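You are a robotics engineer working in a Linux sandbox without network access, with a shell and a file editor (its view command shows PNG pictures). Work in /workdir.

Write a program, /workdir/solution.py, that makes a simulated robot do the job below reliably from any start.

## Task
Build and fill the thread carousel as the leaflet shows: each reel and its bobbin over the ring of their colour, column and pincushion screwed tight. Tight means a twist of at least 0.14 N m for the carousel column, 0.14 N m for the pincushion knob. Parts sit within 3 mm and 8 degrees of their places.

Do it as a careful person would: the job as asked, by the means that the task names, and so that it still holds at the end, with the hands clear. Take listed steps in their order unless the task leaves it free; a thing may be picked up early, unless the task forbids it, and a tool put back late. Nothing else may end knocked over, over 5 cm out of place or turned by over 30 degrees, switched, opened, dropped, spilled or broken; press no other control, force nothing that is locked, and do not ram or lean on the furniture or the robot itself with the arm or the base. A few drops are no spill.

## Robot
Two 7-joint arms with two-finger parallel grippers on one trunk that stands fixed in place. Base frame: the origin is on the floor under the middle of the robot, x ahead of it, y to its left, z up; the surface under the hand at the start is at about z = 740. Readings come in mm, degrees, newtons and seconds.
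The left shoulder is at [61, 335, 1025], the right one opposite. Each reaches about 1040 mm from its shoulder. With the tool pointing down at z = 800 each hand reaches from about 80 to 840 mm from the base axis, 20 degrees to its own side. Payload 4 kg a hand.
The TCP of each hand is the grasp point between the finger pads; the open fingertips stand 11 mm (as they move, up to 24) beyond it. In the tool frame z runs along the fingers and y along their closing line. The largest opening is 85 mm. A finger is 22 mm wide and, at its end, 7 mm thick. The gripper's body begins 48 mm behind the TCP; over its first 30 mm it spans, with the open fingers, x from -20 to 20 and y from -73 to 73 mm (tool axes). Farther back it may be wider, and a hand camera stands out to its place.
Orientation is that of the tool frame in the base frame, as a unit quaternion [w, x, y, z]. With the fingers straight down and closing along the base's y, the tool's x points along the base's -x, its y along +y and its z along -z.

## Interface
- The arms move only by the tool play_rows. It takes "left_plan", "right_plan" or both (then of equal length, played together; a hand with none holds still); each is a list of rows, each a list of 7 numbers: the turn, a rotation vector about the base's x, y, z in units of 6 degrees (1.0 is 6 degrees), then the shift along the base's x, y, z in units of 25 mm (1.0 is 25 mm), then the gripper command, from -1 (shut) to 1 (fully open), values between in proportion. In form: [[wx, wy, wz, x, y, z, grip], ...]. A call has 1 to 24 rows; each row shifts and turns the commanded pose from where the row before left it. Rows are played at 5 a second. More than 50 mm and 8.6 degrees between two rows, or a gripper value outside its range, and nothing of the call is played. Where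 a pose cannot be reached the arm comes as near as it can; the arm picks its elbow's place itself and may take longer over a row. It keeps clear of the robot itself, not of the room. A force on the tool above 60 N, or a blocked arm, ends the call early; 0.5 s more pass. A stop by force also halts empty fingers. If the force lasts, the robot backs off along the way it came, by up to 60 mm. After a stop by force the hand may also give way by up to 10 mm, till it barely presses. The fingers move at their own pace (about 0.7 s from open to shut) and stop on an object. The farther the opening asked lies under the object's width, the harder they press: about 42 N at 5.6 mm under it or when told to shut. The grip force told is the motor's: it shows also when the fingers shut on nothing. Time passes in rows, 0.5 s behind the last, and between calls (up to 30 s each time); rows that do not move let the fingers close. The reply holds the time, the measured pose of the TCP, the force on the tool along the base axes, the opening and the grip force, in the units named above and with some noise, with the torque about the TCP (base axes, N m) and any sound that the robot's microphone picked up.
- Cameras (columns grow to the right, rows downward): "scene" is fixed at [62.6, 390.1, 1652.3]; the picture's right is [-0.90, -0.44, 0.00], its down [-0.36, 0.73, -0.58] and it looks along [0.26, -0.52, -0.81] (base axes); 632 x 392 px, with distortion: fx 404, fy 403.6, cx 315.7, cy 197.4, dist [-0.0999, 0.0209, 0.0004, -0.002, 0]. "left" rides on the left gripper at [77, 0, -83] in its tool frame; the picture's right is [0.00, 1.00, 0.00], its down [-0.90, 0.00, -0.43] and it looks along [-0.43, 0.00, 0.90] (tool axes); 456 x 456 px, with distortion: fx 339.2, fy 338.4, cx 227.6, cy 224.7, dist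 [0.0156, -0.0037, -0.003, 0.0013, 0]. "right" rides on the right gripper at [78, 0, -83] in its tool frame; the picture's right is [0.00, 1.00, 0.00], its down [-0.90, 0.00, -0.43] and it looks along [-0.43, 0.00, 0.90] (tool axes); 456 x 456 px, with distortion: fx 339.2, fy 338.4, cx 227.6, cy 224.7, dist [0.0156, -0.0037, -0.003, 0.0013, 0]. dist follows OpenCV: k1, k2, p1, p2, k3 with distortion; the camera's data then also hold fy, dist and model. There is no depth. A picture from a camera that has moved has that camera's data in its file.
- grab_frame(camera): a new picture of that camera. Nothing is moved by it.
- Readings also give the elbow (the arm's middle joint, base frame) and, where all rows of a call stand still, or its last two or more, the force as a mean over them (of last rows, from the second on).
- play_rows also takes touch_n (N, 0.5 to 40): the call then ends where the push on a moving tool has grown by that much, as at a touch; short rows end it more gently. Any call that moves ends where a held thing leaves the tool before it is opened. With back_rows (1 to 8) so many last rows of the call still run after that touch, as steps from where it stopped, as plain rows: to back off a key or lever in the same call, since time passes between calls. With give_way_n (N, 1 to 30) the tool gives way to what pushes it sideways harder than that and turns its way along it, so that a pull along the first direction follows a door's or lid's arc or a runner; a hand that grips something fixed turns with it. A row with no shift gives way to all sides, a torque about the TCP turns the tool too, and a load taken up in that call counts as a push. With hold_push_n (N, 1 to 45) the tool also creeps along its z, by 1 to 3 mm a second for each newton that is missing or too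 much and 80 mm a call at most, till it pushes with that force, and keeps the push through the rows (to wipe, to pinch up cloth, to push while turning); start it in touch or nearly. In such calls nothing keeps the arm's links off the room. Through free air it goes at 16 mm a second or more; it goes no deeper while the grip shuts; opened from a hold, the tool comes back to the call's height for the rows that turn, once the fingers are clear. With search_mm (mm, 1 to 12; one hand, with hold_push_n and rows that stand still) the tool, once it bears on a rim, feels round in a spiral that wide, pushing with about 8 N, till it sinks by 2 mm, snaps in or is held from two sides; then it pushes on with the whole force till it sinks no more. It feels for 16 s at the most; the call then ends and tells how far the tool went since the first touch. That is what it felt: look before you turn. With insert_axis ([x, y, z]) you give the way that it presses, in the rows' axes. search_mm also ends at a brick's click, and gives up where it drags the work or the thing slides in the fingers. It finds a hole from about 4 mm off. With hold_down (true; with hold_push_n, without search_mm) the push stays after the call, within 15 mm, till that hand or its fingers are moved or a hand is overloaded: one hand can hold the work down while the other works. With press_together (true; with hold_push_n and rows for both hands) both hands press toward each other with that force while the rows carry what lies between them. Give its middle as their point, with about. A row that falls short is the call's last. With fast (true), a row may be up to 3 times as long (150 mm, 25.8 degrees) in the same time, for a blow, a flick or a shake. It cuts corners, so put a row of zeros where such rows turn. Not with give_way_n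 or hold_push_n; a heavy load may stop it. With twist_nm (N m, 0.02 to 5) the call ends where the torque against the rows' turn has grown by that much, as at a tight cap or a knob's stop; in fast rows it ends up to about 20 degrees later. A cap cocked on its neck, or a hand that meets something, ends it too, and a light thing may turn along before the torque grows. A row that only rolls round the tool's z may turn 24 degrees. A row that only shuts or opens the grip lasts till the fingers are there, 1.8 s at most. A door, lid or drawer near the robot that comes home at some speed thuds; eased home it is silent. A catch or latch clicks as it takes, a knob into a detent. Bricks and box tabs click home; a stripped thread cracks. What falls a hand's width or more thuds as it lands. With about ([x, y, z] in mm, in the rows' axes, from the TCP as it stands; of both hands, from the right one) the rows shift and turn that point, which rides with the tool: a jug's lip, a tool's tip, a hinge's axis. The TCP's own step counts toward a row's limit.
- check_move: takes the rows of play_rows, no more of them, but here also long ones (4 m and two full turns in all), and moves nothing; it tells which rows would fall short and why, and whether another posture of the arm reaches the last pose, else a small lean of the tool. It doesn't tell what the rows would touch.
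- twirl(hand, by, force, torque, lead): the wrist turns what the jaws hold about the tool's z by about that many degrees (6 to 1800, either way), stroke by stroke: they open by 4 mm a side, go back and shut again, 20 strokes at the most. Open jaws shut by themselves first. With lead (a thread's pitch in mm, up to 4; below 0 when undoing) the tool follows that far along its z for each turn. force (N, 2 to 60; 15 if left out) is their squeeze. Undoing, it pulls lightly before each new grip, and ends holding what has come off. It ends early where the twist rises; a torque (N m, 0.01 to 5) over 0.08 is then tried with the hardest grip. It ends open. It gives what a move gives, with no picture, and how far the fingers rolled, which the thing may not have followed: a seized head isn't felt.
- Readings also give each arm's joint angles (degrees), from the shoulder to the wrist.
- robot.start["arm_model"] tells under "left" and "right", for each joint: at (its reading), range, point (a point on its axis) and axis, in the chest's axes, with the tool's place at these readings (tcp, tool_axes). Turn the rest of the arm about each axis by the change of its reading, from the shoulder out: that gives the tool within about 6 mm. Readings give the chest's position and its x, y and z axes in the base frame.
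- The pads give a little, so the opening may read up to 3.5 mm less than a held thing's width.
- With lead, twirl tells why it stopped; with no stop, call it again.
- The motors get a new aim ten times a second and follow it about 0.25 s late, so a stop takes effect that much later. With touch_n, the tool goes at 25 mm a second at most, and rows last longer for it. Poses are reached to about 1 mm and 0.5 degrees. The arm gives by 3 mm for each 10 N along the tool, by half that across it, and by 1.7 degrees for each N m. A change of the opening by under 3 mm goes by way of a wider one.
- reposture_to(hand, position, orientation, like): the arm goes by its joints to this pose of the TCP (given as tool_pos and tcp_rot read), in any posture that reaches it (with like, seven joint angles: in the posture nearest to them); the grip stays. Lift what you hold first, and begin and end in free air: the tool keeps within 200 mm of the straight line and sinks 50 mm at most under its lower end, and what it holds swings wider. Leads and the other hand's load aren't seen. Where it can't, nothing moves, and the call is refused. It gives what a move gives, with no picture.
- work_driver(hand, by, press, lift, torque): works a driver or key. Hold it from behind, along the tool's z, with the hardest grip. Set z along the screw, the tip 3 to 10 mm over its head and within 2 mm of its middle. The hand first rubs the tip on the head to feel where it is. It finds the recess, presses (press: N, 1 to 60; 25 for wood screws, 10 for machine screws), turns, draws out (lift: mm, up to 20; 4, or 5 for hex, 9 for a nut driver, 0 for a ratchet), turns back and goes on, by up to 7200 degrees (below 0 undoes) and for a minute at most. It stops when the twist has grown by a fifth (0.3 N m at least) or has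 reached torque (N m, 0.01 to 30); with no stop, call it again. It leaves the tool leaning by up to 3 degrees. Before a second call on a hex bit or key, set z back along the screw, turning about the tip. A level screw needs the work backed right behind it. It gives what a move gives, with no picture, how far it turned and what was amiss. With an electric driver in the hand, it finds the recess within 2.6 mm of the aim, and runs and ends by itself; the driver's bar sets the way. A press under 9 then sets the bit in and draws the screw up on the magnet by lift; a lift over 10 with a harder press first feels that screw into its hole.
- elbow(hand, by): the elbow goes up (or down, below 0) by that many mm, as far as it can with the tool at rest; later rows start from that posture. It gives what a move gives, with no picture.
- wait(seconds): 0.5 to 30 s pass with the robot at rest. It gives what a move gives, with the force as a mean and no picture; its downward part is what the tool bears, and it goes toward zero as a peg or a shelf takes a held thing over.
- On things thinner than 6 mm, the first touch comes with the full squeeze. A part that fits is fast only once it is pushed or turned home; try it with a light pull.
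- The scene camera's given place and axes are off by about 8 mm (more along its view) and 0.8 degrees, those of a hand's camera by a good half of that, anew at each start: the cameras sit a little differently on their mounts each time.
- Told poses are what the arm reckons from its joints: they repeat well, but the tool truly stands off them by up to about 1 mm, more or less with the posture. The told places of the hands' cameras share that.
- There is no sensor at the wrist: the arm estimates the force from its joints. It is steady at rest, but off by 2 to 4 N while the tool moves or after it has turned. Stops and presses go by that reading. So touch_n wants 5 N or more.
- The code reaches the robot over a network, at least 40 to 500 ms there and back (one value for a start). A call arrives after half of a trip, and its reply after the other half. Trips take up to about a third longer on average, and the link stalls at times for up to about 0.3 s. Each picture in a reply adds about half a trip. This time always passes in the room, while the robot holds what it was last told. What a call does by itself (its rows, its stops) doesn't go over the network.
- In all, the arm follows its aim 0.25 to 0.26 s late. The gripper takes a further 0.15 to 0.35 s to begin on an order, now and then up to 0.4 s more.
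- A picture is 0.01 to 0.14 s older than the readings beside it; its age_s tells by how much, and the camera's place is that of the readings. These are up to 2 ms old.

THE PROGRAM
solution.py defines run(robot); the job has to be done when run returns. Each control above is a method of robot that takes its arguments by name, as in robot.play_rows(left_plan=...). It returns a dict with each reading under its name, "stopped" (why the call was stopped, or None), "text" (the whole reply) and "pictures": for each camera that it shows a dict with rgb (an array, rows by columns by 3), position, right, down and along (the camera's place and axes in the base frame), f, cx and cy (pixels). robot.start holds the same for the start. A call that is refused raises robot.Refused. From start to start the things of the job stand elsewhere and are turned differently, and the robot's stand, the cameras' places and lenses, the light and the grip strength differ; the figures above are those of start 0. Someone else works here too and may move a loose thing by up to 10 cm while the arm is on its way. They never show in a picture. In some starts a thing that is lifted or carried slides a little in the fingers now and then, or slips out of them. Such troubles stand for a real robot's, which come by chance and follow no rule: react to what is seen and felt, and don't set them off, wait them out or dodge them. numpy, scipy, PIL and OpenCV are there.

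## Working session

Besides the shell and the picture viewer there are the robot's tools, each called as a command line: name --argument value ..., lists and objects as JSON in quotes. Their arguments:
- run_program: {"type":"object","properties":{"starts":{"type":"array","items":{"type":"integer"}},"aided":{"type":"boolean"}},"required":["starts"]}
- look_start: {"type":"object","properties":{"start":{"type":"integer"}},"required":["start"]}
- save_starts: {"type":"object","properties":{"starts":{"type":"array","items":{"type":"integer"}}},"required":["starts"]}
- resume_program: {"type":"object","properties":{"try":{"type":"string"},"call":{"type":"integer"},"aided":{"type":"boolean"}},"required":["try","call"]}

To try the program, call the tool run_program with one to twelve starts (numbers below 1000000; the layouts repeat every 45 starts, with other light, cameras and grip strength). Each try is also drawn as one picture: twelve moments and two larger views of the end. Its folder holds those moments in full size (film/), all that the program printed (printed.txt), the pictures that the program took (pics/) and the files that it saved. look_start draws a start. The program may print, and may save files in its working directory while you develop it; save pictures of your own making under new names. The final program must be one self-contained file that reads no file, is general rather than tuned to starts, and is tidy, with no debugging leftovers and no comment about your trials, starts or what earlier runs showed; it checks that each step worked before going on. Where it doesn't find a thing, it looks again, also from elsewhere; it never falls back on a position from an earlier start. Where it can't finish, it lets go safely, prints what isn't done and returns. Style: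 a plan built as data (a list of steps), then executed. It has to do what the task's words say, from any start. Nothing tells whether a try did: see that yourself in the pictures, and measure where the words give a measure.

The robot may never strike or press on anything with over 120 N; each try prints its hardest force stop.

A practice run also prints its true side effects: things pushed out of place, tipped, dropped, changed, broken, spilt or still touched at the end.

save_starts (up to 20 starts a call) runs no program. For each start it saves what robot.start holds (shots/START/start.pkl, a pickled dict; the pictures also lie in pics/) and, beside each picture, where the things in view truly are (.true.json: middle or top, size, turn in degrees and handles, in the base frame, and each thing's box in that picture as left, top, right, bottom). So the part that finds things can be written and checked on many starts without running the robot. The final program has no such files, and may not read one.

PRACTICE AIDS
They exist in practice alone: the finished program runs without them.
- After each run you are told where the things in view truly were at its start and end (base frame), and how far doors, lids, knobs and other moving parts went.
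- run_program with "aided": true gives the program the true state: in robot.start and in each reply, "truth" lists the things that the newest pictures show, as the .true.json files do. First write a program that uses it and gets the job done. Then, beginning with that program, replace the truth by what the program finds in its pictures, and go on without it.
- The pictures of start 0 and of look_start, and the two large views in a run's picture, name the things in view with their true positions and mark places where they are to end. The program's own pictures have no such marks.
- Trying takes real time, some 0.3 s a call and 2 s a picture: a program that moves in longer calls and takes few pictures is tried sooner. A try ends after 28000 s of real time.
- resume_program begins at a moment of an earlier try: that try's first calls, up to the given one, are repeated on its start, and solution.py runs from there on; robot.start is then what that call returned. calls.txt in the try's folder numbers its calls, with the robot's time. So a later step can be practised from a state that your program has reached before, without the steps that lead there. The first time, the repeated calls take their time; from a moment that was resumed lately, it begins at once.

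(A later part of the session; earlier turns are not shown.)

```bash
cd /workdir; ls; ls src tmp runs | head -120; wc -l src/*; cat src/a_shapes.py
```

```text
pics
runs
shots
solution.py
src
start0
tmp
runs:
002_start1
005_start0
006_start45
006_start46
006_start47
006_start48
006_start49
006_start50
006_start51
006_start52
006_start53
006_start54
006_start55
006_start56
007_start0
008_start0
009_start87
009_start90
010_start141
010_start142
010_start144
010_start147
010_start149
010_start152
010_start163
010_start166
010_start169
010_start170
010_start172
010_start175
011_start0

src:
a_shapes.py
b_vision.py
c_bench.py

tmp:
a.png
all1.sh
b.png
cal.py
core.py
dev.py
e1.py
e2.py
e3.py
e4.py
e5.py
e6.py
geo.py
lib0.py
lib1.py
m0.png
m12.png
m16.png
m4.png
m8.png
mo.py
mont.py
o1.txt
o2.txt
pad.py
pad2.py
prof.out
prof.py
t1.py
t2.py
tab.py
tab2.py
tier.py
tiercal.pkl
v1.py
v2.py
v3.py
v4.py
v5.py
v6.py
x0.pkl
  262 src/a_shapes.py
  331 src/b_vision.py
  179 src/c_bench.py
  772 total
"""Build and fill the thread carousel. Lengths are in mm, angles in degrees, forces in N."""
import itertools
from collections import namedtuple

import cv2
import numpy as np
from scipy.spatial.transform import Rotation

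TABLE = 740.0
MAT = 9.0
COLOURS = ("green", "blue", "red", "yellow")  # the rings, anticlockwise from above
RING_RADIUS = 62.0
STUD_RADIUS = 32.0
UP = np.array([0.0, 0.0, 1.0])


# ---------------------------------------------------------------- geometry

def norm(v):
    return np.sqrt(np.einsum("...i,...i", v, v))


def unit(v):
    return v / np.maximum(norm(v), 1e-9)[..., None]


def turn(vector):
    return Rotation.from_rotvec(vector, degrees=True).as_matrix()


def turn_of(matrix):
    return Rotation.from_matrix(matrix).as_rotvec(degrees=True)


def toward(angle):
    return np.array([np.cos(np.radians(angle)), np.sin(np.radians(angle)), 0.0])


def bearing(v):
    return np.degrees(np.arctan2(v[1], v[0]))


def wrap(angle, period=360):
    return (angle + period / 2) % period - period / 2


def angle_between(a, b):
    return np.degrees(np.arccos(np.clip(unit(a) @ unit(b), -1, 1)))


def tilted(direction, tilt):
    """The turn that tips the vertical toward a compass direction."""
    return turn(tilt * toward(direction + 90))


def grid(*axes):
    return np.stack(np.meshgrid(*axes, indexing="ij"), -1).reshape(-1, len(axes))


# ---------------------------------------------------------------- the parts' shapes

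class Lathe:
    """A turned body. Each profile point is (radius, height, colour of the face that follows)."""

    def __init__(self, profile, at=(0, 0, 0)):
        self.at = np.array(at, float)
        self.rz = np.array([p[:2] for p in profile], float)
        self.step = np.roll(self.rz, -1, 0) - self.rz
        self.normal = unit(self.step[:, ::-1] * [1, -1])
        paint = [p[2] for p in profile]
        self.sharp = np.array([paint[i] != paint[i - 1] or self.normal[i] @ self.normal[i - 1] < 0.6
                               for i in range(len(paint))])
        self.low = np.array([0, self.rz[:, 1].min() - 10])
        self.high = self.rz.max(0) + 10
        cells = grid(*(np.arange(a, b + 0.4, 0.25) for a, b in zip(self.low, self.high)))
        mirrored = np.vstack([self.rz, self.rz[::-1] * [-1, 1]]).astype(np.float32)
        depth = [-cv2.pointPolygonTest(mirrored, (r + 0.01, z), True) for r, z in cells.tolist()]
        self.field = np.array(depth, np.float32).reshape(len(np.unique(cells[:, 0])), -1)
        area = (2 * self.rz[:, 0] + self.step[:, 0]) * norm(self.step) * np.pi
        count = int(np.clip(area.sum() / 12, 12, 260))
        spread = (np.arange(count) + 0.5) / count * area.sum()
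        face = np.searchsorted(np.cumsum(area), spread)
        share = (spread - np.cumsum(area)[face]) / area[face] + 1
        r, z = (self.rz[face] + share[:, None] * self.step[face]).T
        c, s = np.cos(np.arange(count) * 2.4), np.sin(np.arange(count) * 2.4)
        nr, nz = self.normal[face].T
        self.skin = (np.c_[r * c, r * s, z] + self.at, np.c_[nr * c, nr * s, nz] * area.sum() / count,
                     np.array(paint)[face])

    def distance(self, points):
        q = points - self.at
        rz = np.stack([np.hypot(q[..., 0], q[..., 1]), q[..., 2]], -1)
        near = np.clip(rz, self.low, self.high)
        cell = ((near - self.low) * 4 + 0.5).astype(int)
        return self.field[cell[..., 0], cell[..., 1]] + norm(rz - near)

    def edges(self, eye, spacing):
        """Points and directions of the creases and contours that face the eye."""
        e = eye - self.at
        r, z = self.rz.T
        counts = np.where(r > 0, np.clip(2 * np.pi * r / spacing, 10, 120), 0).astype(int)
        i = np.repeat(np.arange(len(r)), counts)
        a = np.arange(len(i)) * 2 * np.pi / counts[i]
        c, s = np.cos(a), np.sin(a)
        before, after = (self.normal[j, 0] * (e[0] * c + e[1] * s - r[i]) + self.normal[j, 1] * (e[2] - z[i]) > 0
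                         for j in (i - 1, i))
        shown = np.where(self.sharp[i], before | after, before ^ after)
        points, along = np.c_[r[i] * c, r[i] * s, z[i]][shown], np.c_[-s, c, 0 * a][shown]
        nr, nz = self.normal.T
        graze = (r - nz * (e[2] - z) / np.maximum(nr, 0.05)) / max(np.hypot(e[0], e[1]), 1e-6)
        counts = np.where((nr > 0.05) & (abs(graze) < 1), 2 * np.round(norm(self.step) / spacing), 0).astype(int)
        i = np.repeat(np.arange(len(r)), counts)
        k = np.arange(len(i))
        rr, zz = (self.rz[i] + ((k % counts[i] // 2 * 2 + 1) / counts[i])[:, None] * self.step[i]).T
        a = np.arctan2(e[1], e[0]) + np.arccos(graze[i]) * (-1) ** k
        c, s = np.cos(a), np.sin(a)
        return (np.vstack([points, np.c_[rr * c, rr * s, zz]]) + self.at,
                np.vstack([along, np.c_[-nz[i] * c, -nz[i] * s, nr[i]]]))


class Block:
    """A box that stands on its frame's origin; only its top is looked for."""

    def __init__(self, size, paint):
        self.half = np.array(size) / 2
        self.low, self.high = np.array([0, -10]), np.array([norm(self.half[:2]), size[2]]) + 10
        self.at = np.zeros(3)
        top = grid(np.linspace(-0.8, 0.8, 7), np.linspace(-0.95, 0.95, 11), [2]) * self.half
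        self.skin = (top, np.tile(UP, (len(top), 1)), np.array([paint] * len(top)))

    def distance(self, points):
        out = abs(points - self.half * UP) - self.half
        return norm(np.maximum(out, 0)) + np.minimum(out.max(-1), 0)

    def edges(self, eye, spacing):
        x, y = (np.linspace(-1, 1, int(np.clip(2 * h / spacing, 4, 50))) for h in self.half[:2])
        points = np.vstack([grid(x, [-1, 1], [2]), grid([-1, 1], y, [2])]) * self.half
        return points, np.repeat(np.eye(3)[:2], [2 * len(x), 2 * len(y)], 0)


class Shape:
    """A main body, with details (rings, dots, studs) that repeat every `period` degrees.

    `tilts` are the ways it may come to rest; `grips` pairs a width with the stretch of the axis
    along which the fingers may take it.
    """

    def __init__(self, body, paint, tilts=(0,), grips=(), details=(), period=0, reversible=False):
        self.bodies = [body, *details]
        self.paint, self.tilts, self.grips = paint, tilts, grips
        self.period, self.reversible = period, reversible
        self.radius, self.height = body.high - 10


def make_shapes():
    foot = Lathe([(0, 0, None), (75, 0, None), (75, 12, "brown"), (66, 18, "brown"), (5, 19, None), (5, 55, None),
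                  (4, 56, None), (4, 67, None), (3, 68, "steel"), (0, 68, None)])
    washer = Lathe([(5.3, 0, "white"), (16, 0, None), (16, 4.7, "white"), (5.3, 4.7, None)])
    large = Lathe([(5.4, 0, "wood"), (82, 0, "wood"), (82, 14, "wood"), (16, 14, "wood"), (16, 29.5, "wood"),
                   (5.4, 29.5, None)])
    rings = []
    for k, colour in enumerate(COLOURS):
        rings.append(Lathe([(0, 13.5, None), (19.3, 14.1, colour), (11.9, 14.1, "wood"), (3.2, 14.1, None),
                            (0, 14.1, None)], RING_RADIUS * toward(90 * k)))
    column = Lathe([(0, 0, "brown"), (13.6, 0, "brown"), (13.6, 9, "brown"), (11.1, 15, "brown"),
                    (12.5, 39, "brown"), (11, 62, "brown"), (13.6, 68, "brown"), (13.6, 73, "brown"), (5, 73, None),
                    (5, 106, None), (4, 107, None), (4, 117.5, None), (3, 118.5, "steel"), (0, 118.5, None)])
    peg = Lathe([(0, 0, "wood"), (2.1, 0, "wood"), (3, 1.5, "wood"), (3, 82.5, "wood"), (2.1, 84, "wood"),
                 (0, 84, "wood")])
    reel = Lathe([(3.6, 0, "wood"), (5.2, 0, "own"), (12.6, 0, "wood"), (15, 0.3, "wood"), (15, 2.9, "own"),
                  (14.3, 3.2, "own"), (14.3, 50.8, "own"), (15, 51.1, "wood"), (15, 53.7, "wood"),
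                  (12.6, 54, "own"), (5.2, 54, "wood"), (3.6, 54, None)])
    bobbin = Lathe([(3.3, 0, "face"), (10.1, 0, "steel"), (10.1, 1, "own"), (10.1, 10.5, "steel"),
                    (10.1, 11.5, "face"), (3.3, 11.5, None)])
    dots = [Lathe([(0, 0, "own"), (2.2, 0, None), (2.2, 11.5, "own"), (0, 11.5, None)], 6.6 * toward(60 * k))
            for k in range(6)]
    small = Lathe([(5.3, 0, "wood"), (44, 0, "wood"), (44, 8, "wood"), (13, 8, "wood"), (13, 31.7, "wood"),
                   (5.3, 31.7, None)])
    studs = [Lathe([(0, 7, None), (6, 7, None), (6, 8.1, "wood"), (6, 21.5, "wood"), (4.6, 23, "wood"),
                    (0, 23, None)], STUD_RADIUS * toward(120 * k)) for k in range(3)]
    knob = Lathe([(0, 0, None), (13, 0, None), (20, 6, None), (20, 16.7, "red"), (20.6, 20.5, "red"),
                  (19.6, 24.8, "red"), (17.4, 28.5, "red"), (12, 32.7, "red"), (6, 35, "red"), (0, 35.5, "red")])
    thimble = Lathe([(8, 0, "white"), (10, 0, "white"), (9.9, 3.2, "blue"), (9.8, 6.7, "white"),
                     (8.5, 21, "white"), (6.7, 24.5, "white"), (0, 24.5, None), (0, 22, None), (6.5, 21, None)])
    return {
        "mat": Shape(Block((300, 250, MAT), "teal"), "teal"),
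        "rack": Shape(Block((28, 220, 16), "brown"), "brown"),
        "foot": Shape(foot, "brown"),
        "washer": Shape(washer, "white", (0, 24), [(32, 0, 4.7)], reversible=True),
        "large tier": Shape(large, "wood", (0,), [(32, 16, 29.5)], rings, 360),
        "column": Shape(column, "brown", (0, 90), [(27, 62, 73)]),
        "peg": Shape(peg, "wood", (0, 90), [(6, 56, 83)], reversible=True),
        "reel": Shape(reel, "own", (0, 15, 90), [(30, 0, 54)], reversible=True),
        "bobbin": Shape(bobbin, "own", (0, 37, 65, 90), [(20, 0, 11.5)], dots, 60, reversible=True),
        "small tier": Shape(small, "wood", (0, 10), [(26, 10, 31.7)], studs, 120),
        "knob": Shape(knob, "red", (0, 22, 90), [(40, 6, 22)]),
        "thimble": Shape(thimble, "white", (0, 30, 65, 94, 180), [(19, 0, 21)]),
    }


SHAPES = make_shapes()


class Thing:
    """A shape at a pose: `t` is the middle of its underside, the third column of `R` its axis."""

    def __init__(self, kind, colour, R, t, score=0.0):
        self.kind, self.colour, self.shape = kind, colour, SHAPES[kind]
        self.R, self.t, self.score = R, np.array(t, float), score

    def __str__(self):
        return f"{self.colour} {self.kind}" if self.colour else self.kind

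    @property
    def axis(self):
        return self.R[:, 2]

    @property
    def tilt(self):
        return angle_between(self.axis, UP)

    @property
    def middle(self):
        return self.point(self.shape.height / 2)

    @property
    def size(self):
        return np.hypot(self.shape.radius, self.shape.height / 2)

    def point(self, height):
        return self.t + height * self.axis

    def at(self, R, t):
        return Thing(self.kind, self.colour, R, t, self.score)

    def about_middle(self, R, middle):
        return self.at(R, middle - R[:, 2] * self.shape.height / 2)

    def take_pose(self, other):
        self.R, self.t, self.score = other.R, other.t, other.score

    def distance(self, points):
        local = (points - self.t) @ self.R
        solid = self.shape.bodies if self.kind == "small tier" else self.shape.bodies[:1]
        return np.min([body.distance(local) for body in solid], 0)


def fingertips(gap):
    """How far the fingertips stand beyond the TCP at an opening."""
    return np.interp(gap, [0, 10, 20, 30, 40, 60, 85], [24.1, 24.4, 24.3, 23.5, 22.5, 19.1, 11])


def gripper_boxes(gap):
    """Low and high corners, in tool axes, of the boxes that hold the fingers and the palm."""
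    tip, y = fingertips(gap), gap / 2
    finger = np.array([[(-11, y, tip - 38), (11, y + 7, tip)],
                       [(-8, y + 7, tip - 45), (8, y + 13.5, tip - 6)],
                       [(-16, y - 1, tip - 60), (16, y + 17, tip - 37)],
                       [(-15, y + 17, tip - 60), (15, min(y + 38, 75), tip - 42)],
                       [(-20, min(y - 1, 12), -90), (20, 62 + 0.3 * y, tip - 60)]])
    other = np.sort(finger * [1, -1, 1], 1)
    return np.concatenate([finger, other, [[(-14, -25, -100), (14, 25, -47)]]])
```

```bash
cd /workdir; cat src/b_vision.py
```

```text
# ---------------------------------------------------------------- pictures

CAMERA_PLACE = np.array([77.2, 0, -83.2])
CAMERA_AXES = np.array([[0, 1, 0], [-0.9028, 0, -0.43], [-0.43, 0, 0.9028]]).T
DEPTHS = np.r_[1:6:1.0, 6:30:2.5, 30:110:6]
Outline = namedtuple("Outline", "points pixels normals share")


def sample(image, pixels):
    flat = pixels.reshape(-1, 2).astype(np.float32)
    rows = np.zeros((len(flat) // 512 + 1, 512, 2), np.float32)
    rows.reshape(-1, 2)[:len(flat)] = flat
    values = cv2.remap(image, rows, None, cv2.INTER_LINEAR)
    return values.reshape(-1, *image.shape[2:])[:len(flat)].reshape(*pixels.shape[:-1], *image.shape[2:])


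def ramp(value, zero, one):
    return np.clip((value - zero) / (one - zero), 0, 1)


class View:
    """A hand camera's picture, with what is needed to compare shapes with it."""

    def __init__(self, picture, gap):
        self.rgb = picture["rgb"].astype(np.float32)
        self.focal = np.array([picture["f"], picture["fy"]])
        self.centre = np.array([picture["cx"], picture["cy"]])
        self.lens = np.asarray(picture["dist"], float)
        u, _, v = np.linalg.svd(np.stack([picture["right"], picture["down"], picture["along"]], 1))
        self.R, self.eye = u @ v, np.asarray(picture["position"], float)
        self.tool_R = self.R @ CAMERA_AXES.T
        self.tool_t = self.eye - self.tool_R @ CAMERA_PLACE
        self.boxes = gripper_boxes(gap) + [[-1.2], [1.2]]
        dx, dy = (cv2.Scharr(self.rgb, -1, a, 1 - a) / 32 for a in (1, 0))
        xx, yy, xy = (dx * dx).sum(2), (dy * dy).sum(2), (dx * dy).sum(2)
        floor = 12 + 0.003 * cv2.blur(self.rgb.max(2), (9, 9)) ** 2
        self.grain = cv2.GaussianBlur(np.dstack([xx - yy, 2 * xy]) / (xx + yy + floor)[..., None], (0, 0), 0.8)
        self.paints = {}

    def mount(self, error):
        """Put the camera where it is on its mount: `error` is a shift and a turn in its own axes."""
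        axes = self.tool_R @ CAMERA_AXES
        self.R, self.eye = axes @ turn(error[3:]), self.tool_t + self.tool_R @ CAMERA_PLACE + axes @ error[:3]

    def read_colours(self, white):
        glare = ramp(self.rgb[..., 1], 220, 245)
        rgb = (self.rgb / (white + glare[..., None] * (1 - white))).astype(np.float32)
        hue, sat, _ = cv2.split(cv2.cvtColor(cv2.GaussianBlur(rgb, (0, 0), 0.6), cv2.COLOR_RGB2HSV))
        least = rgb.min(2).clip(0, 255).astype(np.uint8)
        strokes = (np.ones((1, 51)), np.ones((51, 1)), np.eye(37), np.eye(37)[::-1])
        streaks = np.max([cv2.morphologyEx(least, cv2.MORPH_OPEN, k.astype(np.uint8)) for k in strokes], 0)

        def hued(low, high, fade, full):
            off = abs(wrap(hue - (low + high) / 2)) - (high - low) / 2
            return ramp(off, fade, 0) * ramp(sat / (1 - 0.55 * glare), 0.12, full)

        pale = ramp(sat, 0.32, 0.2)
        paints = dict(red=hued(-12, 6, 8, 0.42), yellow=hued(42, 55 + 10 * glare, 7, 0.48),
                      green=hued(100, 155, 18, 0.25), blue=hued(215, 240, 14, 0.3), teal=hued(172, 202, 14, 0.22),
                      wood=hued(27, 39 + 15 * glare, 8, 0.27) * ramp(sat, 0.75, 0.6),
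                      brown=hued(8, 24, 10, 0.25) * ramp(sat, 0.75, 0.6),
                      white=pale * ramp(least / (cv2.medianBlur(least, 91) + 6.0), 1.05, 1.35),
                      speck=pale * ramp(least / (streaks + 6.0), 1.03, 1.4))
        paints["bare"] = np.maximum(ramp(sat, 0.27, 0.15), paints["teal"])
        self.paints = {name: image.astype(np.float32) for name, image in paints.items()}

    def project(self, points):
        q = (points - self.eye) @ self.R
        depth = np.maximum(q[..., 2], 1)
        x, y = np.clip(q[..., 0] / depth, -1.5, 1.5), np.clip(q[..., 1] / depth, -1.5, 1.5)
        k1, k2, p1, p2, k3 = self.lens
        r2 = x * x + y * y
        bulge = 1 + r2 * (k1 + r2 * (k2 + r2 * k3))
        return np.stack([x * bulge + 2 * p1 * x * y + p2 * (r2 + 2 * x * x),
                         y * bulge + p1 * (r2 + 2 * y * y) + 2 * p2 * x * y], -1) * self.focal + self.centre

    def across(self, points, along):
        """Pixels of points on an edge, and the edge's normals in the picture."""
        pixels = self.project(points)
        return pixels, unit(self.project(points + 0.01 * along) - pixels)[:, ::-1] * [-1, 1]

    def scale(self, point):
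        return self.focal[0] / max((point - self.eye) @ self.R[:, 2], 30)

    def shows(self, points, others=()):
        """Which points are in the frame, and hidden neither by the fingers nor by other things."""
        pixels = self.project(points)
        u, v = pixels.T
        shown = (u > 3) & (v > 3) & (u < self.rgb.shape[1] - 4) & (v < self.rgb.shape[0] - 4)
        rays = points - self.eye
        low = np.flatnonzero(shown & (v > self.centre[1] - 10))
        if len(low):
            slopes = 1 / (rays[low] @ self.tool_R + 1e-9).T[:, None]
            a, b = (self.boxes - (self.eye - self.tool_t) @ self.tool_R).transpose(1, 2, 0)[..., None] * slopes
            enter, leave = np.minimum(a, b).max(0), np.maximum(a, b).min(0)
            shown[low] = ~((enter < leave) & (enter < 1) & (leave > 0)).any(0)
        return shown & self.sees_past(points, others) if others else shown

    def sees_past(self, points, others):
        rays = points - self.eye
        shown = np.ones(len(points), bool)
        length, rays = norm(rays), unit(rays)
        for other in others:
            passing = rays @ (other.middle - self.eye)
            chord = other.size ** 2 - norm(other.middle - self.eye) ** 2 + passing ** 2
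            near = np.flatnonzero(shown & (chord > 0) & (passing - other.size < length - 1))
            if len(near):
                reach = passing[near, None] + np.sqrt(chord[near, None]) * np.linspace(-1, 1, int(other.size / 2) + 8)
                reach = np.minimum(reach, length[near, None] - 1.5)
                shown[near] = other.distance(self.eye + rays[near, None] * reach[..., None]).min(1) > -0.3
        return shown

    def steps(self, pixels, normals, reach):
        """The colour gradient along each normal, and the offsets at which it is taken."""
        offsets = np.arange(-reach - 1.5, reach + 1.51, 0.25)
        lines = pixels[:, None] + offsets[:, None] * normals[:, None]
        side = (normals[:, ::-1] * [0.8, -0.8])[:, None]
        profile = sample(self.rgb, np.stack([lines - side, lines, lines + side])).mean(0)
        return norm(profile[:, 6:] - profile[:, :-6]) / 1.5, offsets[3:-3]


def nearest_edge(gradient, offsets, reach):
    """For each row of gradients, the offset and the height of its best peak."""
    inner = gradient[:, 1:-1]
    peaks = inner * (inner >= gradient[:, 2:]) * (inner >= gradient[:, :-2]) * (abs(offsets[1:-1]) <= reach)
    best = (peaks * np.exp(-0.5 * (offsets[1:-1] / reach) ** 2)).argmax(1)
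    height = peaks[np.arange(len(best)), best]
    weight = np.maximum(gradient - 0.7 * height[:, None], 0) * (abs(offsets - offsets[best + 1, None]) < 1.2)
    return weight @ offsets / (weight.sum(1) + 1e-9), height


def solve(misfit, x, stiffness, softness, rounds=3):
    """Robust Gauss-Newton: shrink the weighted misfits, while `stiffness` holds x toward zero."""
    for _ in range(rounds):
        r, weight = misfit(x)
        slope = np.stack([misfit(x + d)[0] - r for d in np.eye(len(x)) * 0.01], 1) / 0.01
        weighted = slope.T * weight / (1 + (r / softness) ** 2)
        x = x - np.linalg.solve(weighted @ slope + stiffness, weighted @ r + stiffness @ x)
    return x


def agreement(grain, pixels, normals):
    """How well the edges at these pixels run square to the normals, summed."""
    wanted = np.c_[normals[:, 0] ** 2 - normals[:, 1] ** 2, 2 * normals[:, 0] * normals[:, 1]]
    return (sample(grain, pixels) * wanted).sum((-1, -2))


def calibrate(views):
    """A camera's error on its mount, from the edges of the open finger pads, and its white."""
    lines = [((11, 49.25, -1), (11, 49.25, -24.5), 14), ((11, 44.16, 6), (11, 44.16, -24.5), 16),
             ((-11, 42.65, 5), (-11, 42.65, -20.5), 14), ((6, 42.65, 11), (-6, 42.65, 11), 8),
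             ((11, 44.7, 7.65), (11, 48.2, 7.65), 4), ((11, 44.9, -26.5), (11, 48.5, -26.5), 5),
             ((10, 44.16, -26.5), (6.5, 44.16, -26.5), 3)]
    points = np.vstack([np.linspace(a, b, n) * [1, side, 1] for side in (1, -1) for a, b, n in lines])
    along = np.vstack([np.tile(np.subtract(b, a), (n, 1)) * [1, side, 1] for side in (1, -1) for a, b, n in lines])
    first = views[0]

    def pads(error):
        first.mount(error)
        return first.across(points @ first.tool_R.T + first.tool_t, along @ first.tool_R.T)

    grain = cv2.GaussianBlur(np.mean([view.grain for view in views], 0), (0, 0), 0.6)
    shifts = grid(np.arange(-51, 52, 1.5), np.arange(-51, 52, 1.5))[:, None]
    trials = []
    for x, z in grid([-7, 0, 7], np.arange(-15, 16, 1.5)):
        pixels, normals = pads(np.array([x, 0, z, 0, 0, 0]))
        scores = agreement(grain, pixels[::2] + shifts, normals[::2])
        trials.append((scores.max(), pixels + shifts[scores.argmax()]))
    goal = max(trials, key=lambda trial: trial[0])[1]
    error = solve(lambda x: ((pads(x)[0] - goal).ravel(), 1), np.zeros(6), np.diag([0, 0, 0, 900, 900, 900]), 50)
    for reach, held in ((4, 9), (3, 9), (2, 1), (2, 0.3)):
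        pixels, normals = pads(error)
        steps = [view.steps(pixels, normals, reach) for view in views]
        gradient = np.mean([g / np.maximum(g.max(1, keepdims=True), 12) for g, _ in steps], 0)
        offset, height = nearest_edge(gradient, steps[0][1], reach)
        goal = pixels + offset[:, None] * normals
        error = solve(lambda x: (((pads(x)[0] - goal) * normals).sum(1), height ** 2), error,
                      np.diag([0, 0, 0, held, held, held]), 0.2 * reach)
    colours = np.vstack([view.rgb[:230:4, ::4].reshape(-1, 3) for view in views])
    colours = colours[(colours.max(1) > 35) & (colours.max(1) < 245)]
    white = np.mean([view.rgb[390:430, np.r_[:30, -30:0]].mean((0, 1)) for view in views], 0)
    for limit in (0.2, 0.12, 0.08):
        balanced = colours / white
        greys = colours[np.ptp(balanced, axis=1) < limit * balanced.max(1)]
        white = np.median(greys / greys.mean(1, keepdims=True), 0)
    return error, white


# ---------------------------------------------------------------- matching shapes with pictures

def unhidden(thing, points, view, others):
    """Which of a thing's own points (in its frame) the view can see."""
    rays = unit((view.eye - thing.t) @ thing.R - points)
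    depths = DEPTHS[DEPTHS < 2 * thing.size]
    solid = thing.shape.bodies if thing.kind == "small tier" else thing.shape.bodies[:1]
    free = np.all([body.distance(points[:, None] + rays[:, None] * depths[:, None]).min(1) > -0.3
                   for body in solid], 0)
    shown = free.copy()
    shown[free] = view.shows(points[free] @ thing.R.T + thing.t, others)
    return shown, shown.sum() / max(free.sum(), 1)


def outline(thing, view, others, plain=False):
    eye = (view.eye - thing.t) @ thing.R
    spacing = max(2.5 / view.scale(thing.middle), thing.size / 18)
    edges = [body.edges(eye, spacing) for body in thing.shape.bodies[:1 if plain else None]]
    points, along = (np.vstack(column) for column in zip(*edges))
    shown, share = unhidden(thing, points, view, others)
    pixels, normals = view.across(points[shown] @ thing.R.T + thing.t, along[shown] @ thing.R.T)
    return Outline(points[shown], pixels, normals, share)


def evidence(thing, view, others, moves, plain):
    """How well the view bears the thing out, after each of these moves; and how much of it shows."""
    line = outline(thing, view, others, plain)
    if len(line.points) < 8:
        return np.zeros(len(moves)), 0
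    shifts = (view.project(thing.middle + moves) - view.project(thing.middle))[:, None]
    edges = agreement(view.grain, line.pixels + shifts, line.normals) / len(line.points)
    points, normals, paints = (np.concatenate(column) for column in
                               zip(*(body.skin for body in thing.shape.bodies[:1 if plain else None])))
    weight = (normals * unit((view.eye - thing.t) @ thing.R - points)).sum(1)
    facing = np.flatnonzero(weight > 0)
    facing = facing[unhidden(thing, points[facing], view, others)[0]]
    pixels, paints, weight = view.project(points[facing] @ thing.R.T + thing.t), paints[facing], weight[facing]
    inside, total = 0, 1e-6
    for paint in set(paints) - {None, "steel"}:
        these = paints == paint
        image = view.paints[thing.colour if paint in ("own", "face") else paint]
        found = sample(image, pixels[these] + shifts) @ weight[these] / weight[these].sum()
        worth = np.sqrt(weight[these].sum())
        inside, total = inside + worth * (np.minimum(3 * found, 1) if paint == "face" else found), total + worth
    hull = cv2.convexHull(line.pixels.astype(np.float32))[:, 0]
    rim = hull + unit(hull - hull.mean(0)) * 4
    spill = sample(view.paints[thing.colour or thing.shape.paint], rim + shifts).mean(1)
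    return edges + 0.5 * inside / total - 0.3 * spill * line.share ** 4, line.share


def best_move(thing, views, others, moves, plain=False):
    """The thing after the move that suits the views best, with its score."""
    scores, shares = zip(*(evidence(thing, view, others, moves, plain) for view in views))
    total = np.dot(shares, scores) / (sum(shares) + 0.15)
    moved = thing.at(thing.R, thing.t + moves[total.argmax()])
    moved.score = total.max()
    return moved


def level_moves(span, step):
    ticks = np.arange(-(span // step), span // step + 1) * step
    return grid(ticks, ticks, [0])


def refine(thing, views, others, slack, prior=None, axes=np.eye(3), reaches=(3, 2, 1.5)):
    """Fit the pose to the edges. `slack` tells how far it may shift along and turn about `axes`."""
    prior = prior or thing
    stiffness = np.diag(1 / np.square(slack, dtype=float))
    x = np.r_[(thing.middle - prior.middle) @ axes, turn_of(thing.R @ prior.R.T) @ axes]

    def posed(x):
        return prior.about_middle(turn(axes @ x[3:]) @ prior.R, prior.middle + axes @ x[:3])

    for reach in reaches:
        found = []
        for view in views:
            line = outline(posed(x), view, others)
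            if len(line.points) >= 8:
                offset, height = nearest_edge(*view.steps(line.pixels, line.normals, reach), reach)
                weight = height ** 2 / (height ** 2 + 36) * min(1, 60 / len(height)) * 2
                found.append((view, line, line.pixels + offset[:, None] * line.normals, weight))

        def misfit(x):
            trial = posed(x)
            return (np.concatenate([((view.project(line.points @ trial.R.T + trial.t) - goal) * line.normals).sum(1)
                                    for view, line, goal, _ in found]), np.concatenate([f[3] for f in found]))

        if found:
            x = solve(misfit, x, stiffness, 0.4 * reach, 2)
    return best_move(posed(x), views, others, np.zeros((1, 3)))


def best_spin(thing, views, others):
    """Turn a thing about its axis till its rings, dots or studs match."""
    period = thing.shape.period
    if not period:
        return thing
    step = min(12, 300 / thing.shape.radius)
    moves = level_moves(1, 1)
    return max((best_move(thing.at(thing.R @ turn(a * UP), thing.t), views, others, moves)
                for a in np.arange(0, period, step)), key=lambda t: t.score)


def best_views(views, point, others, count):
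    """The views that show most of the space round a point, the nearest first."""
    probes = point + grid([-14, 0, 14], [-14, 0, 14], [8])
    worth = [view.shows(probes, others).mean() * view.scale(point) for view in views]
    return [views[i] for i in np.argsort(worth)[::-1][:count] if worth[i] > 0]


def rest_poses(thing, spot, floors, tilts):
    """The ways in which the thing may rest at a spot, on floors of these heights."""
    shape = thing.shape
    for tilt in tilts:
        lying = 85 < tilt < 100
        if tilt and not lying and tilt < 180 and len(floors) == 1:
            continue
        step = 360 if tilt in (0, 180) else 45 if tilt < 45 else min(30, 500 / shape.height)
        for direction in np.arange(0, 180 if lying and shape.reversible else 360, step):
            R = tilted(direction, tilt)
            lowest = ((shape.bodies[0].skin[0] - shape.height / 2 * UP) @ R[2]).min()
            for floor in floors if lying or tilt in (0, 180) else floors[:1]:
                yield thing.about_middle(R, np.r_[spot[:2], floor - lowest])


def locate(thing, spot, views, others, floors, span, tilts=None, keep=3):
    """The resting pose near a spot that suits the views best."""
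    pixel = 1 / max(view.scale(spot) for view in views)
    moves = level_moves(span, max(1.5 * pixel, span / 10))
    trials = [best_move(pose, views, others, moves, plain=True)
              for pose in rest_poses(thing, spot, floors, tilts or thing.shape.tilts)]
    trials.sort(key=lambda t: -t.score)
    chosen = trials[:keep] + [t for t in trials[keep:] if t.tilt < 1][:1]
    results = []
    for trial in chosen:
        trial = best_move(trial, views, others, level_moves(2 * pixel, pixel), plain=True)
        flat = trial.tilt < 1 or trial.tilt > 179
        slack = (5, 5, 0.7, 0.3, 0.3, 10) if flat else (5, 5, 1.5, 8, 8, 10)
        results.append(refine(best_spin(trial, views, others), views, others, slack))
        results[-1].score += 0.02 * flat
    return max(results, key=lambda t: t.score)
```

```bash
cd /workdir; cat src/c_bench.py; cat tmp/dev.py tmp/t1.py tmp/all1.sh
```

```text
# ---------------------------------------------------------------- the table and what stands on it

CELL = 3.0
CELLS = grid(np.arange(170, 950, CELL), np.arange(-640, 640, CELL), [0]).reshape(260, -1, 3)
SEEN, SURE = 0.5, 0.85  # the scores at which a match counts, and at which the search ends


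class Bench:
    """What is known of the table: the mats, the things on it, the leaflet and the cloth."""

    def __init__(self):
        self.mats, self.things = [], []
        self.leaflet = None
        self.cloth = np.zeros((0, 3))

    def of_kind(self, kind, colour=None):
        return [t for t in self.things if t.kind == kind and colour in (None, t.colour)]

    def besides(self, *things):
        return [t for t in self.things if t not in things]

    def floors(self, spot, reach):
        """The heights that the ground may have within reach of a spot."""
        inset = min(mat.distance(np.r_[spot[:2], TABLE + MAT / 2] * 1.0) for mat in self.mats)
        ring = np.r_[spot[:2], TABLE + MAT / 2] + reach * np.array([toward(a) for a in range(0, 360, 30)])
        on_mat = np.min([mat.distance(ring) for mat in self.mats], 0) < 0
        if on_mat.all():
            return [TABLE + MAT]
        return [TABLE, TABLE + MAT] if on_mat.any() or inset < reach else [TABLE]

    def before_leaflet(self, points):
        """The distance of points from the leaning leaflet; below 0 behind it."""
        foot, facing = self.leaflet
        q = points - foot
        beside = np.maximum(abs(q @ np.cross(UP, facing)) - 300, 0)
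        front = q @ facing * np.cos(np.radians(25)) + q[..., 2] * np.sin(np.radians(25))
        return np.max([front, np.where(beside > 0, beside, front), q[..., 2] - 300], 0)


class Plan:
    """The views' colours laid out as seen from above, at one height."""

    def __init__(self, views, height, others=()):
        self.points = (CELLS + height * UP).reshape(-1, 3)
        self.layers = [(view, np.flatnonzero(view.shows(self.points, others))) for view in views]

    def hide(self, thing):
        self.layers = [(view, cells[view.sees_past(self.points[cells], [thing])]) for view, cells in self.layers]

    @property
    def cover(self):
        cells = np.concatenate([cells for _, cells in self.layers])
        return np.bincount(cells, minlength=len(self.points)).reshape(CELLS.shape[:2])

    def of(self, paint):
        total = np.zeros(len(self.points))
        for view, cells in self.layers:
            total[cells] += sample(view.paints[paint], view.project(self.points[cells]))
        return (total.reshape(CELLS.shape[:2]) / np.maximum(self.cover, 1)).astype(np.float32)

    def spots(self, paint, radius, count):
        """The middles of the clearest patches of this colour and size, on bare ground."""
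        def blur(image, size):
            return cv2.GaussianBlur(image, (0, 0), size / CELL)
        colour, seen = self.of(paint), (self.cover > 0).astype(np.float32)
        bare = blur(self.of("bare"), radius + 12) / (blur(seen, radius + 12) + 0.01)
        strength = (blur(colour, 0.55 * radius) - blur(colour, 1.4 * radius)) * ramp(bare, 0.15, 0.45)
        peak = (strength == cv2.dilate(strength, np.ones((7, 7)))) & (strength > 0.01)
        return CELLS[peak][np.argsort(-strength[peak])][:count]


def teal_patches(views):
    """The outlines, on the table, of the patches that may be mats; the largest first."""
    teal = cv2.morphologyEx((Plan(views, TABLE + MAT).of("teal") > 0.45).astype(np.uint8), cv2.MORPH_OPEN,
                            np.ones((4, 4)))
    contours = sorted(cv2.findContours(teal, cv2.RETR_EXTERNAL, cv2.CHAIN_APPROX_NONE)[0], key=cv2.contourArea)
    return [CELLS[c[:, 0, 1], c[:, 0, 0]] for c in contours[::-1] if cv2.contourArea(c) * CELL ** 2 > 3000]


def find_block(kind, spot, height, views, others, span):
    trials = (best_move(Thing(kind, None, turn(yaw * UP), np.r_[spot[:2], height]), views, others,
                        level_moves(span, 3)) for yaw in np.arange(-14, 15, 2))
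    return refine(max(trials, key=lambda t: t.score), views, others, (5, 5, 0.3, 0.02, 0.02, 5), reaches=(5, 3, 2))


def find_leaflet(views, rack):
    """The leaflet's lower edge, behind the rack: a straight line with brighter paper beyond it."""
    best = (-np.inf, None, None)
    for yaw in np.arange(-12, 12.1, 1):
        facing = -toward(yaw)
        lines = grid(np.arange(60, 230, 2), np.arange(-190, 150, 10), [0]) @ turn(yaw * UP).T
        points = lines + np.r_[rack.t[:2], TABLE]
        steps, counts = np.zeros(len(points)), np.zeros(len(points))
        for view in views:
            shown = view.shows(points)
            paper, ground = (sample(view.rgb, view.project(points[shown] + d * facing)).min(1) + 5 for d in (-2, 4))
            steps[shown] += np.clip(np.log(paper / ground), -0.5, 0.5)
            counts[shown] += 1
        scores = (steps / np.maximum(counts, 1)).reshape(85, -1).mean(1)
        if scores.max() > best[0]:
            best = (scores.max(), np.r_[rack.t[:2], TABLE] - facing * (60 + 2 * scores.argmax()), facing)
    return best[1:]


def find_cloth(plan):
    """Points on a mound that covers the yellow cloth."""
    yellow = cv2.morphologyEx((plan.of("yellow") > 0.3).astype(np.uint8), cv2.MORPH_CLOSE, np.ones((3, 3)))
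    core = cv2.morphologyEx(yellow, cv2.MORPH_OPEN, cv2.getStructuringElement(cv2.MORPH_ELLIPSE, (9, 9)))
    count, labels, stats, _ = cv2.connectedComponentsWithStats(core)
    if count < 2:
        return np.zeros((0, 3))
    heap = (labels == 1 + stats[1:, cv2.CC_STAT_AREA].argmax()).astype(np.uint8)
    for _ in range(5):
        heap |= cv2.dilate(heap, np.ones((3, 3))) & yellow
    heap |= cv2.dilate(heap, np.ones((41, 21))) & (plan.cover == 0)
    inset = cv2.distanceTransform(heap, cv2.DIST_L2, 3) * CELL
    return (CELLS + (TABLE + np.minimum(15 + 1.5 * inset, 100))[..., None] * UP)[heap > 0]


def find_loose(bench, thing, views, others, plan, tilts=None):
    """The best match for a loose thing, anywhere on the table where no other thing is known to be."""
    shape = thing.shape

    def vacant(point):
        on_cloth = len(bench.cloth) and norm((bench.cloth - point)[:, :2]).min() < 4
        return not on_cloth and bench.before_leaflet(point) > 8 and all(t.distance(point) > 3 for t in others)

    paint = thing.colour or {"white": "speck"}.get(shape.paint, shape.paint)
    spots = [s for s in plan.spots(paint, max(shape.radius, 8), 60) + (TABLE + 10) * UP if vacant(s)]
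    found = []
    for spot in spots[:8]:
        near = best_views(views, spot, others, 3)
        if near:
            match = locate(thing, spot, near, others, bench.floors(spot, shape.radius + 8), 10 + thing.size / 4,
                           tilts)
            found += [match] * vacant(match.middle)
        if found and found[-1].score > SURE:
            break
    return max(found, key=lambda t: t.score, default=None)


def find_pegs(rack, views, others):
    """The pegs that stand in the rack."""
    pegs = [Thing("peg", None, np.eye(3), rack.t + rack.R[:, 1] * y) for y in (90, 30, -30, -90)]
    for peg in pegs:
        near = best_views(views, peg.point(70), others, 3)
        peg.take_pose(refine(best_move(peg, near, others, level_moves(5, 1)), near, others,
                             (3, 3, 0.5, 0.5, 0.5, 1)))
    return pegs


LOOSE = [("foot", None), ("large tier", None), ("small tier", None), ("column", None),
         *(("reel", c) for c in COLOURS), ("knob", None), *(("bobbin", c) for c in COLOURS), ("washer", None),
         *[("thimble", None)] * 3]


def survey(bench, views):
    """Fill the bench with all that these views of the whole table show."""
    for patch in teal_patches(views)[:2]:
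        spot = (patch.min(0) + patch.max(0)) / 2
        bench.mats.append(find_block("mat", spot, TABLE, views, (), 30))
    brown = Plan(views, TABLE + MAT + 16).of("brown")
    bar = cv2.blur(brown, (73, 9)) - cv2.blur(brown, (73, 27))
    bar *= np.min([mat.distance(CELLS + (TABLE + 4) * UP) for mat in bench.mats], 0) < 0
    rack = find_block("rack", CELLS.reshape(-1, 3)[bar.argmax()], TABLE + MAT, views, (), 15)
    bench.leaflet = find_leaflet(views, rack)
    bench.things = [rack]
    bench.things += find_pegs(rack, views, [rack])
    plan = Plan(views, TABLE + 16, bench.things)
    for kind, colour in LOOSE:
        thing = Thing(kind, colour, np.eye(3), np.zeros(3))
        found = find_loose(bench, thing, views, bench.things, plan, (0,) if kind == "column" else None)
        if found and found.score > SEEN:
            bench.things.append(found)
            plan.hide(found)
        if kind == "knob":
            bench.cloth = find_cloth(plan)
import sys,glob,os,pickle,time
exec(''.join(open(f).read() for f in sorted(glob.glob('/workdir/src/[a-%s]_*.py'%os.environ.get('UPTO','z')))))
np.set_printoptions(suppress=True,linewidth=190,precision=1)
def loadrun(d):
    V=[];T={}
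    for f in sorted(glob.glob(d+'/[0-9]*.pkl'),key=lambda f:int(os.path.basename(f)[:-4])):
        r=pickle.load(open(f,'rb'))
        for h,p in r['pictures'].items():
            v=View(p,r['last'][h+'_finger_gap'] if 'last' in r else 85);v.hand=h;v.tag=r.get('tag');v.raw=p['rgb'];V.append(v)
        tr=r.get('truth',[]); tr=tr['things'] if isinstance(tr,dict) else tr
        for t in tr: T[t['name'],tuple(np.round(np.array(t['centre'])/8))]=t
    cal={}
    for h in ('right','left'):
        W=[v for v in V if v.hand==h]; cal[h]=e,w=calibrate([v for v in W if v.boxes[0,0,1]>40][:10])
        for v in W: v.mount(e); v.read_colours(w)
    return V,list(T.values()),cal
def crop(view,things,others=(),size=200,c=None,half=None):
    t=things[0]; c=view.project(t.middle if c is None else c); h=half or (t.size+6)*view.scale(t.middle); k=size/2/h
    im=cv2.warpAffine(view.rgb[:,:,::-1].astype(np.uint8),np.array([[k,0,(h-c[0])*k],[0,k,(h-c[1])*k]]),(size,size),flags=cv2.INTER_CUBIC)
    for t,col in zip(things,[(255,0,255),(0,255,0),(255,255,0)]*9):
        for u in outline(t,view,[o for o in others if o is not t]).pixels: cv2.circle(im,tuple(np.round((u-c+h)*k).astype(int)),0 if size<250 else 1,col,-1)
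    t=things[0]; cv2.putText(im,f'{t} {t.score:.2f} t{t.tilt:.0f}',(2,11),0,.38,(0,255,255)); return im
def sheet(ims,cols,f='/workdir/tmp/a.png'):
    ims=list(ims)
    while len(ims)%cols: ims.append(np.zeros_like(ims[0]))
    cv2.imwrite(f,np.vstack([np.hstack(ims[i:i+cols]) for i in range(0,len(ims),cols)]))
NAMES={'foot':'foot','washer':'washer','large tier':'large','small tier':'small','peg':'peg','reel':'cotton','bobbin':'bobbin','thimble':'thimble'}
def truth_err(t,T):
    c=[x for x in T if NAMES.get(t.kind,'?') in x['name']]
    if not c: return None
    x=min(c,key=lambda x:norm(x['centre']-t.middle)); return t.middle-x['centre'],min(x['tilt'],180-x['tilt']) if t.shape.reversible else x['tilt']
exec(open('/workdir/tmp/dev.py').read())
ims=[]
for d in sys.argv[2:]:
    t0=time.time(); V,T,cal=loadrun(d); t1=time.time(); b=Bench(); survey(b,V); t2=time.time()
    out=[]
    for t in b.things:
        e=truth_err(t,T)
        if e and (norm(e[0])>3.5 or abs(e[1]-min(t.tilt,180-t.tilt if t.shape.reversible else 999))>8) and not (t.kind=='thimble' and norm(e[0])>30): out.append(f'{t} {e[0]} tilt {t.tilt:.0f}/{e[1]}')
    print(d[-3:],len(b.things),'t %.0f %.0f'%(t1-t0,t2-t1),'mats',[int(m.score*100) for m in b.mats],'leaf',b.leaflet[0][0].round()-b.things[0].t[0].round(),' '.join('%.0f'%(t.score*100) for t in b.things),out,flush=True)
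    row=[crop(best_views(V,t.middle,b.besides(t),1)[0],[t],b.things,size=130) for t in b.things if t.kind not in('peg','foot','large tier')]
    ims+=(row+[np.zeros((130,130,3),np.uint8)]*16)[:16]
    pickle.dump(([(t.kind,t.colour,t.R,t.t) for t in b.mats+b.things],b.leaflet,b.cloth),open(d+'/bench.pk','wb'))
sheet(ims,16 if len(ims)>48 else 8,sys.argv[1])
export OMP_NUM_THREADS=1 OPENBLAS_NUM_THREADS=1; (python3 tmp/t1.py tmp/a.png runs/010_start* > tmp/o1.txt 2>&1 &  python3 tmp/t1.py tmp/b.png runs/006_start* > tmp/o2.txt 2>&1; wait); cat tmp/o1.txt tmp/o2.txt
```

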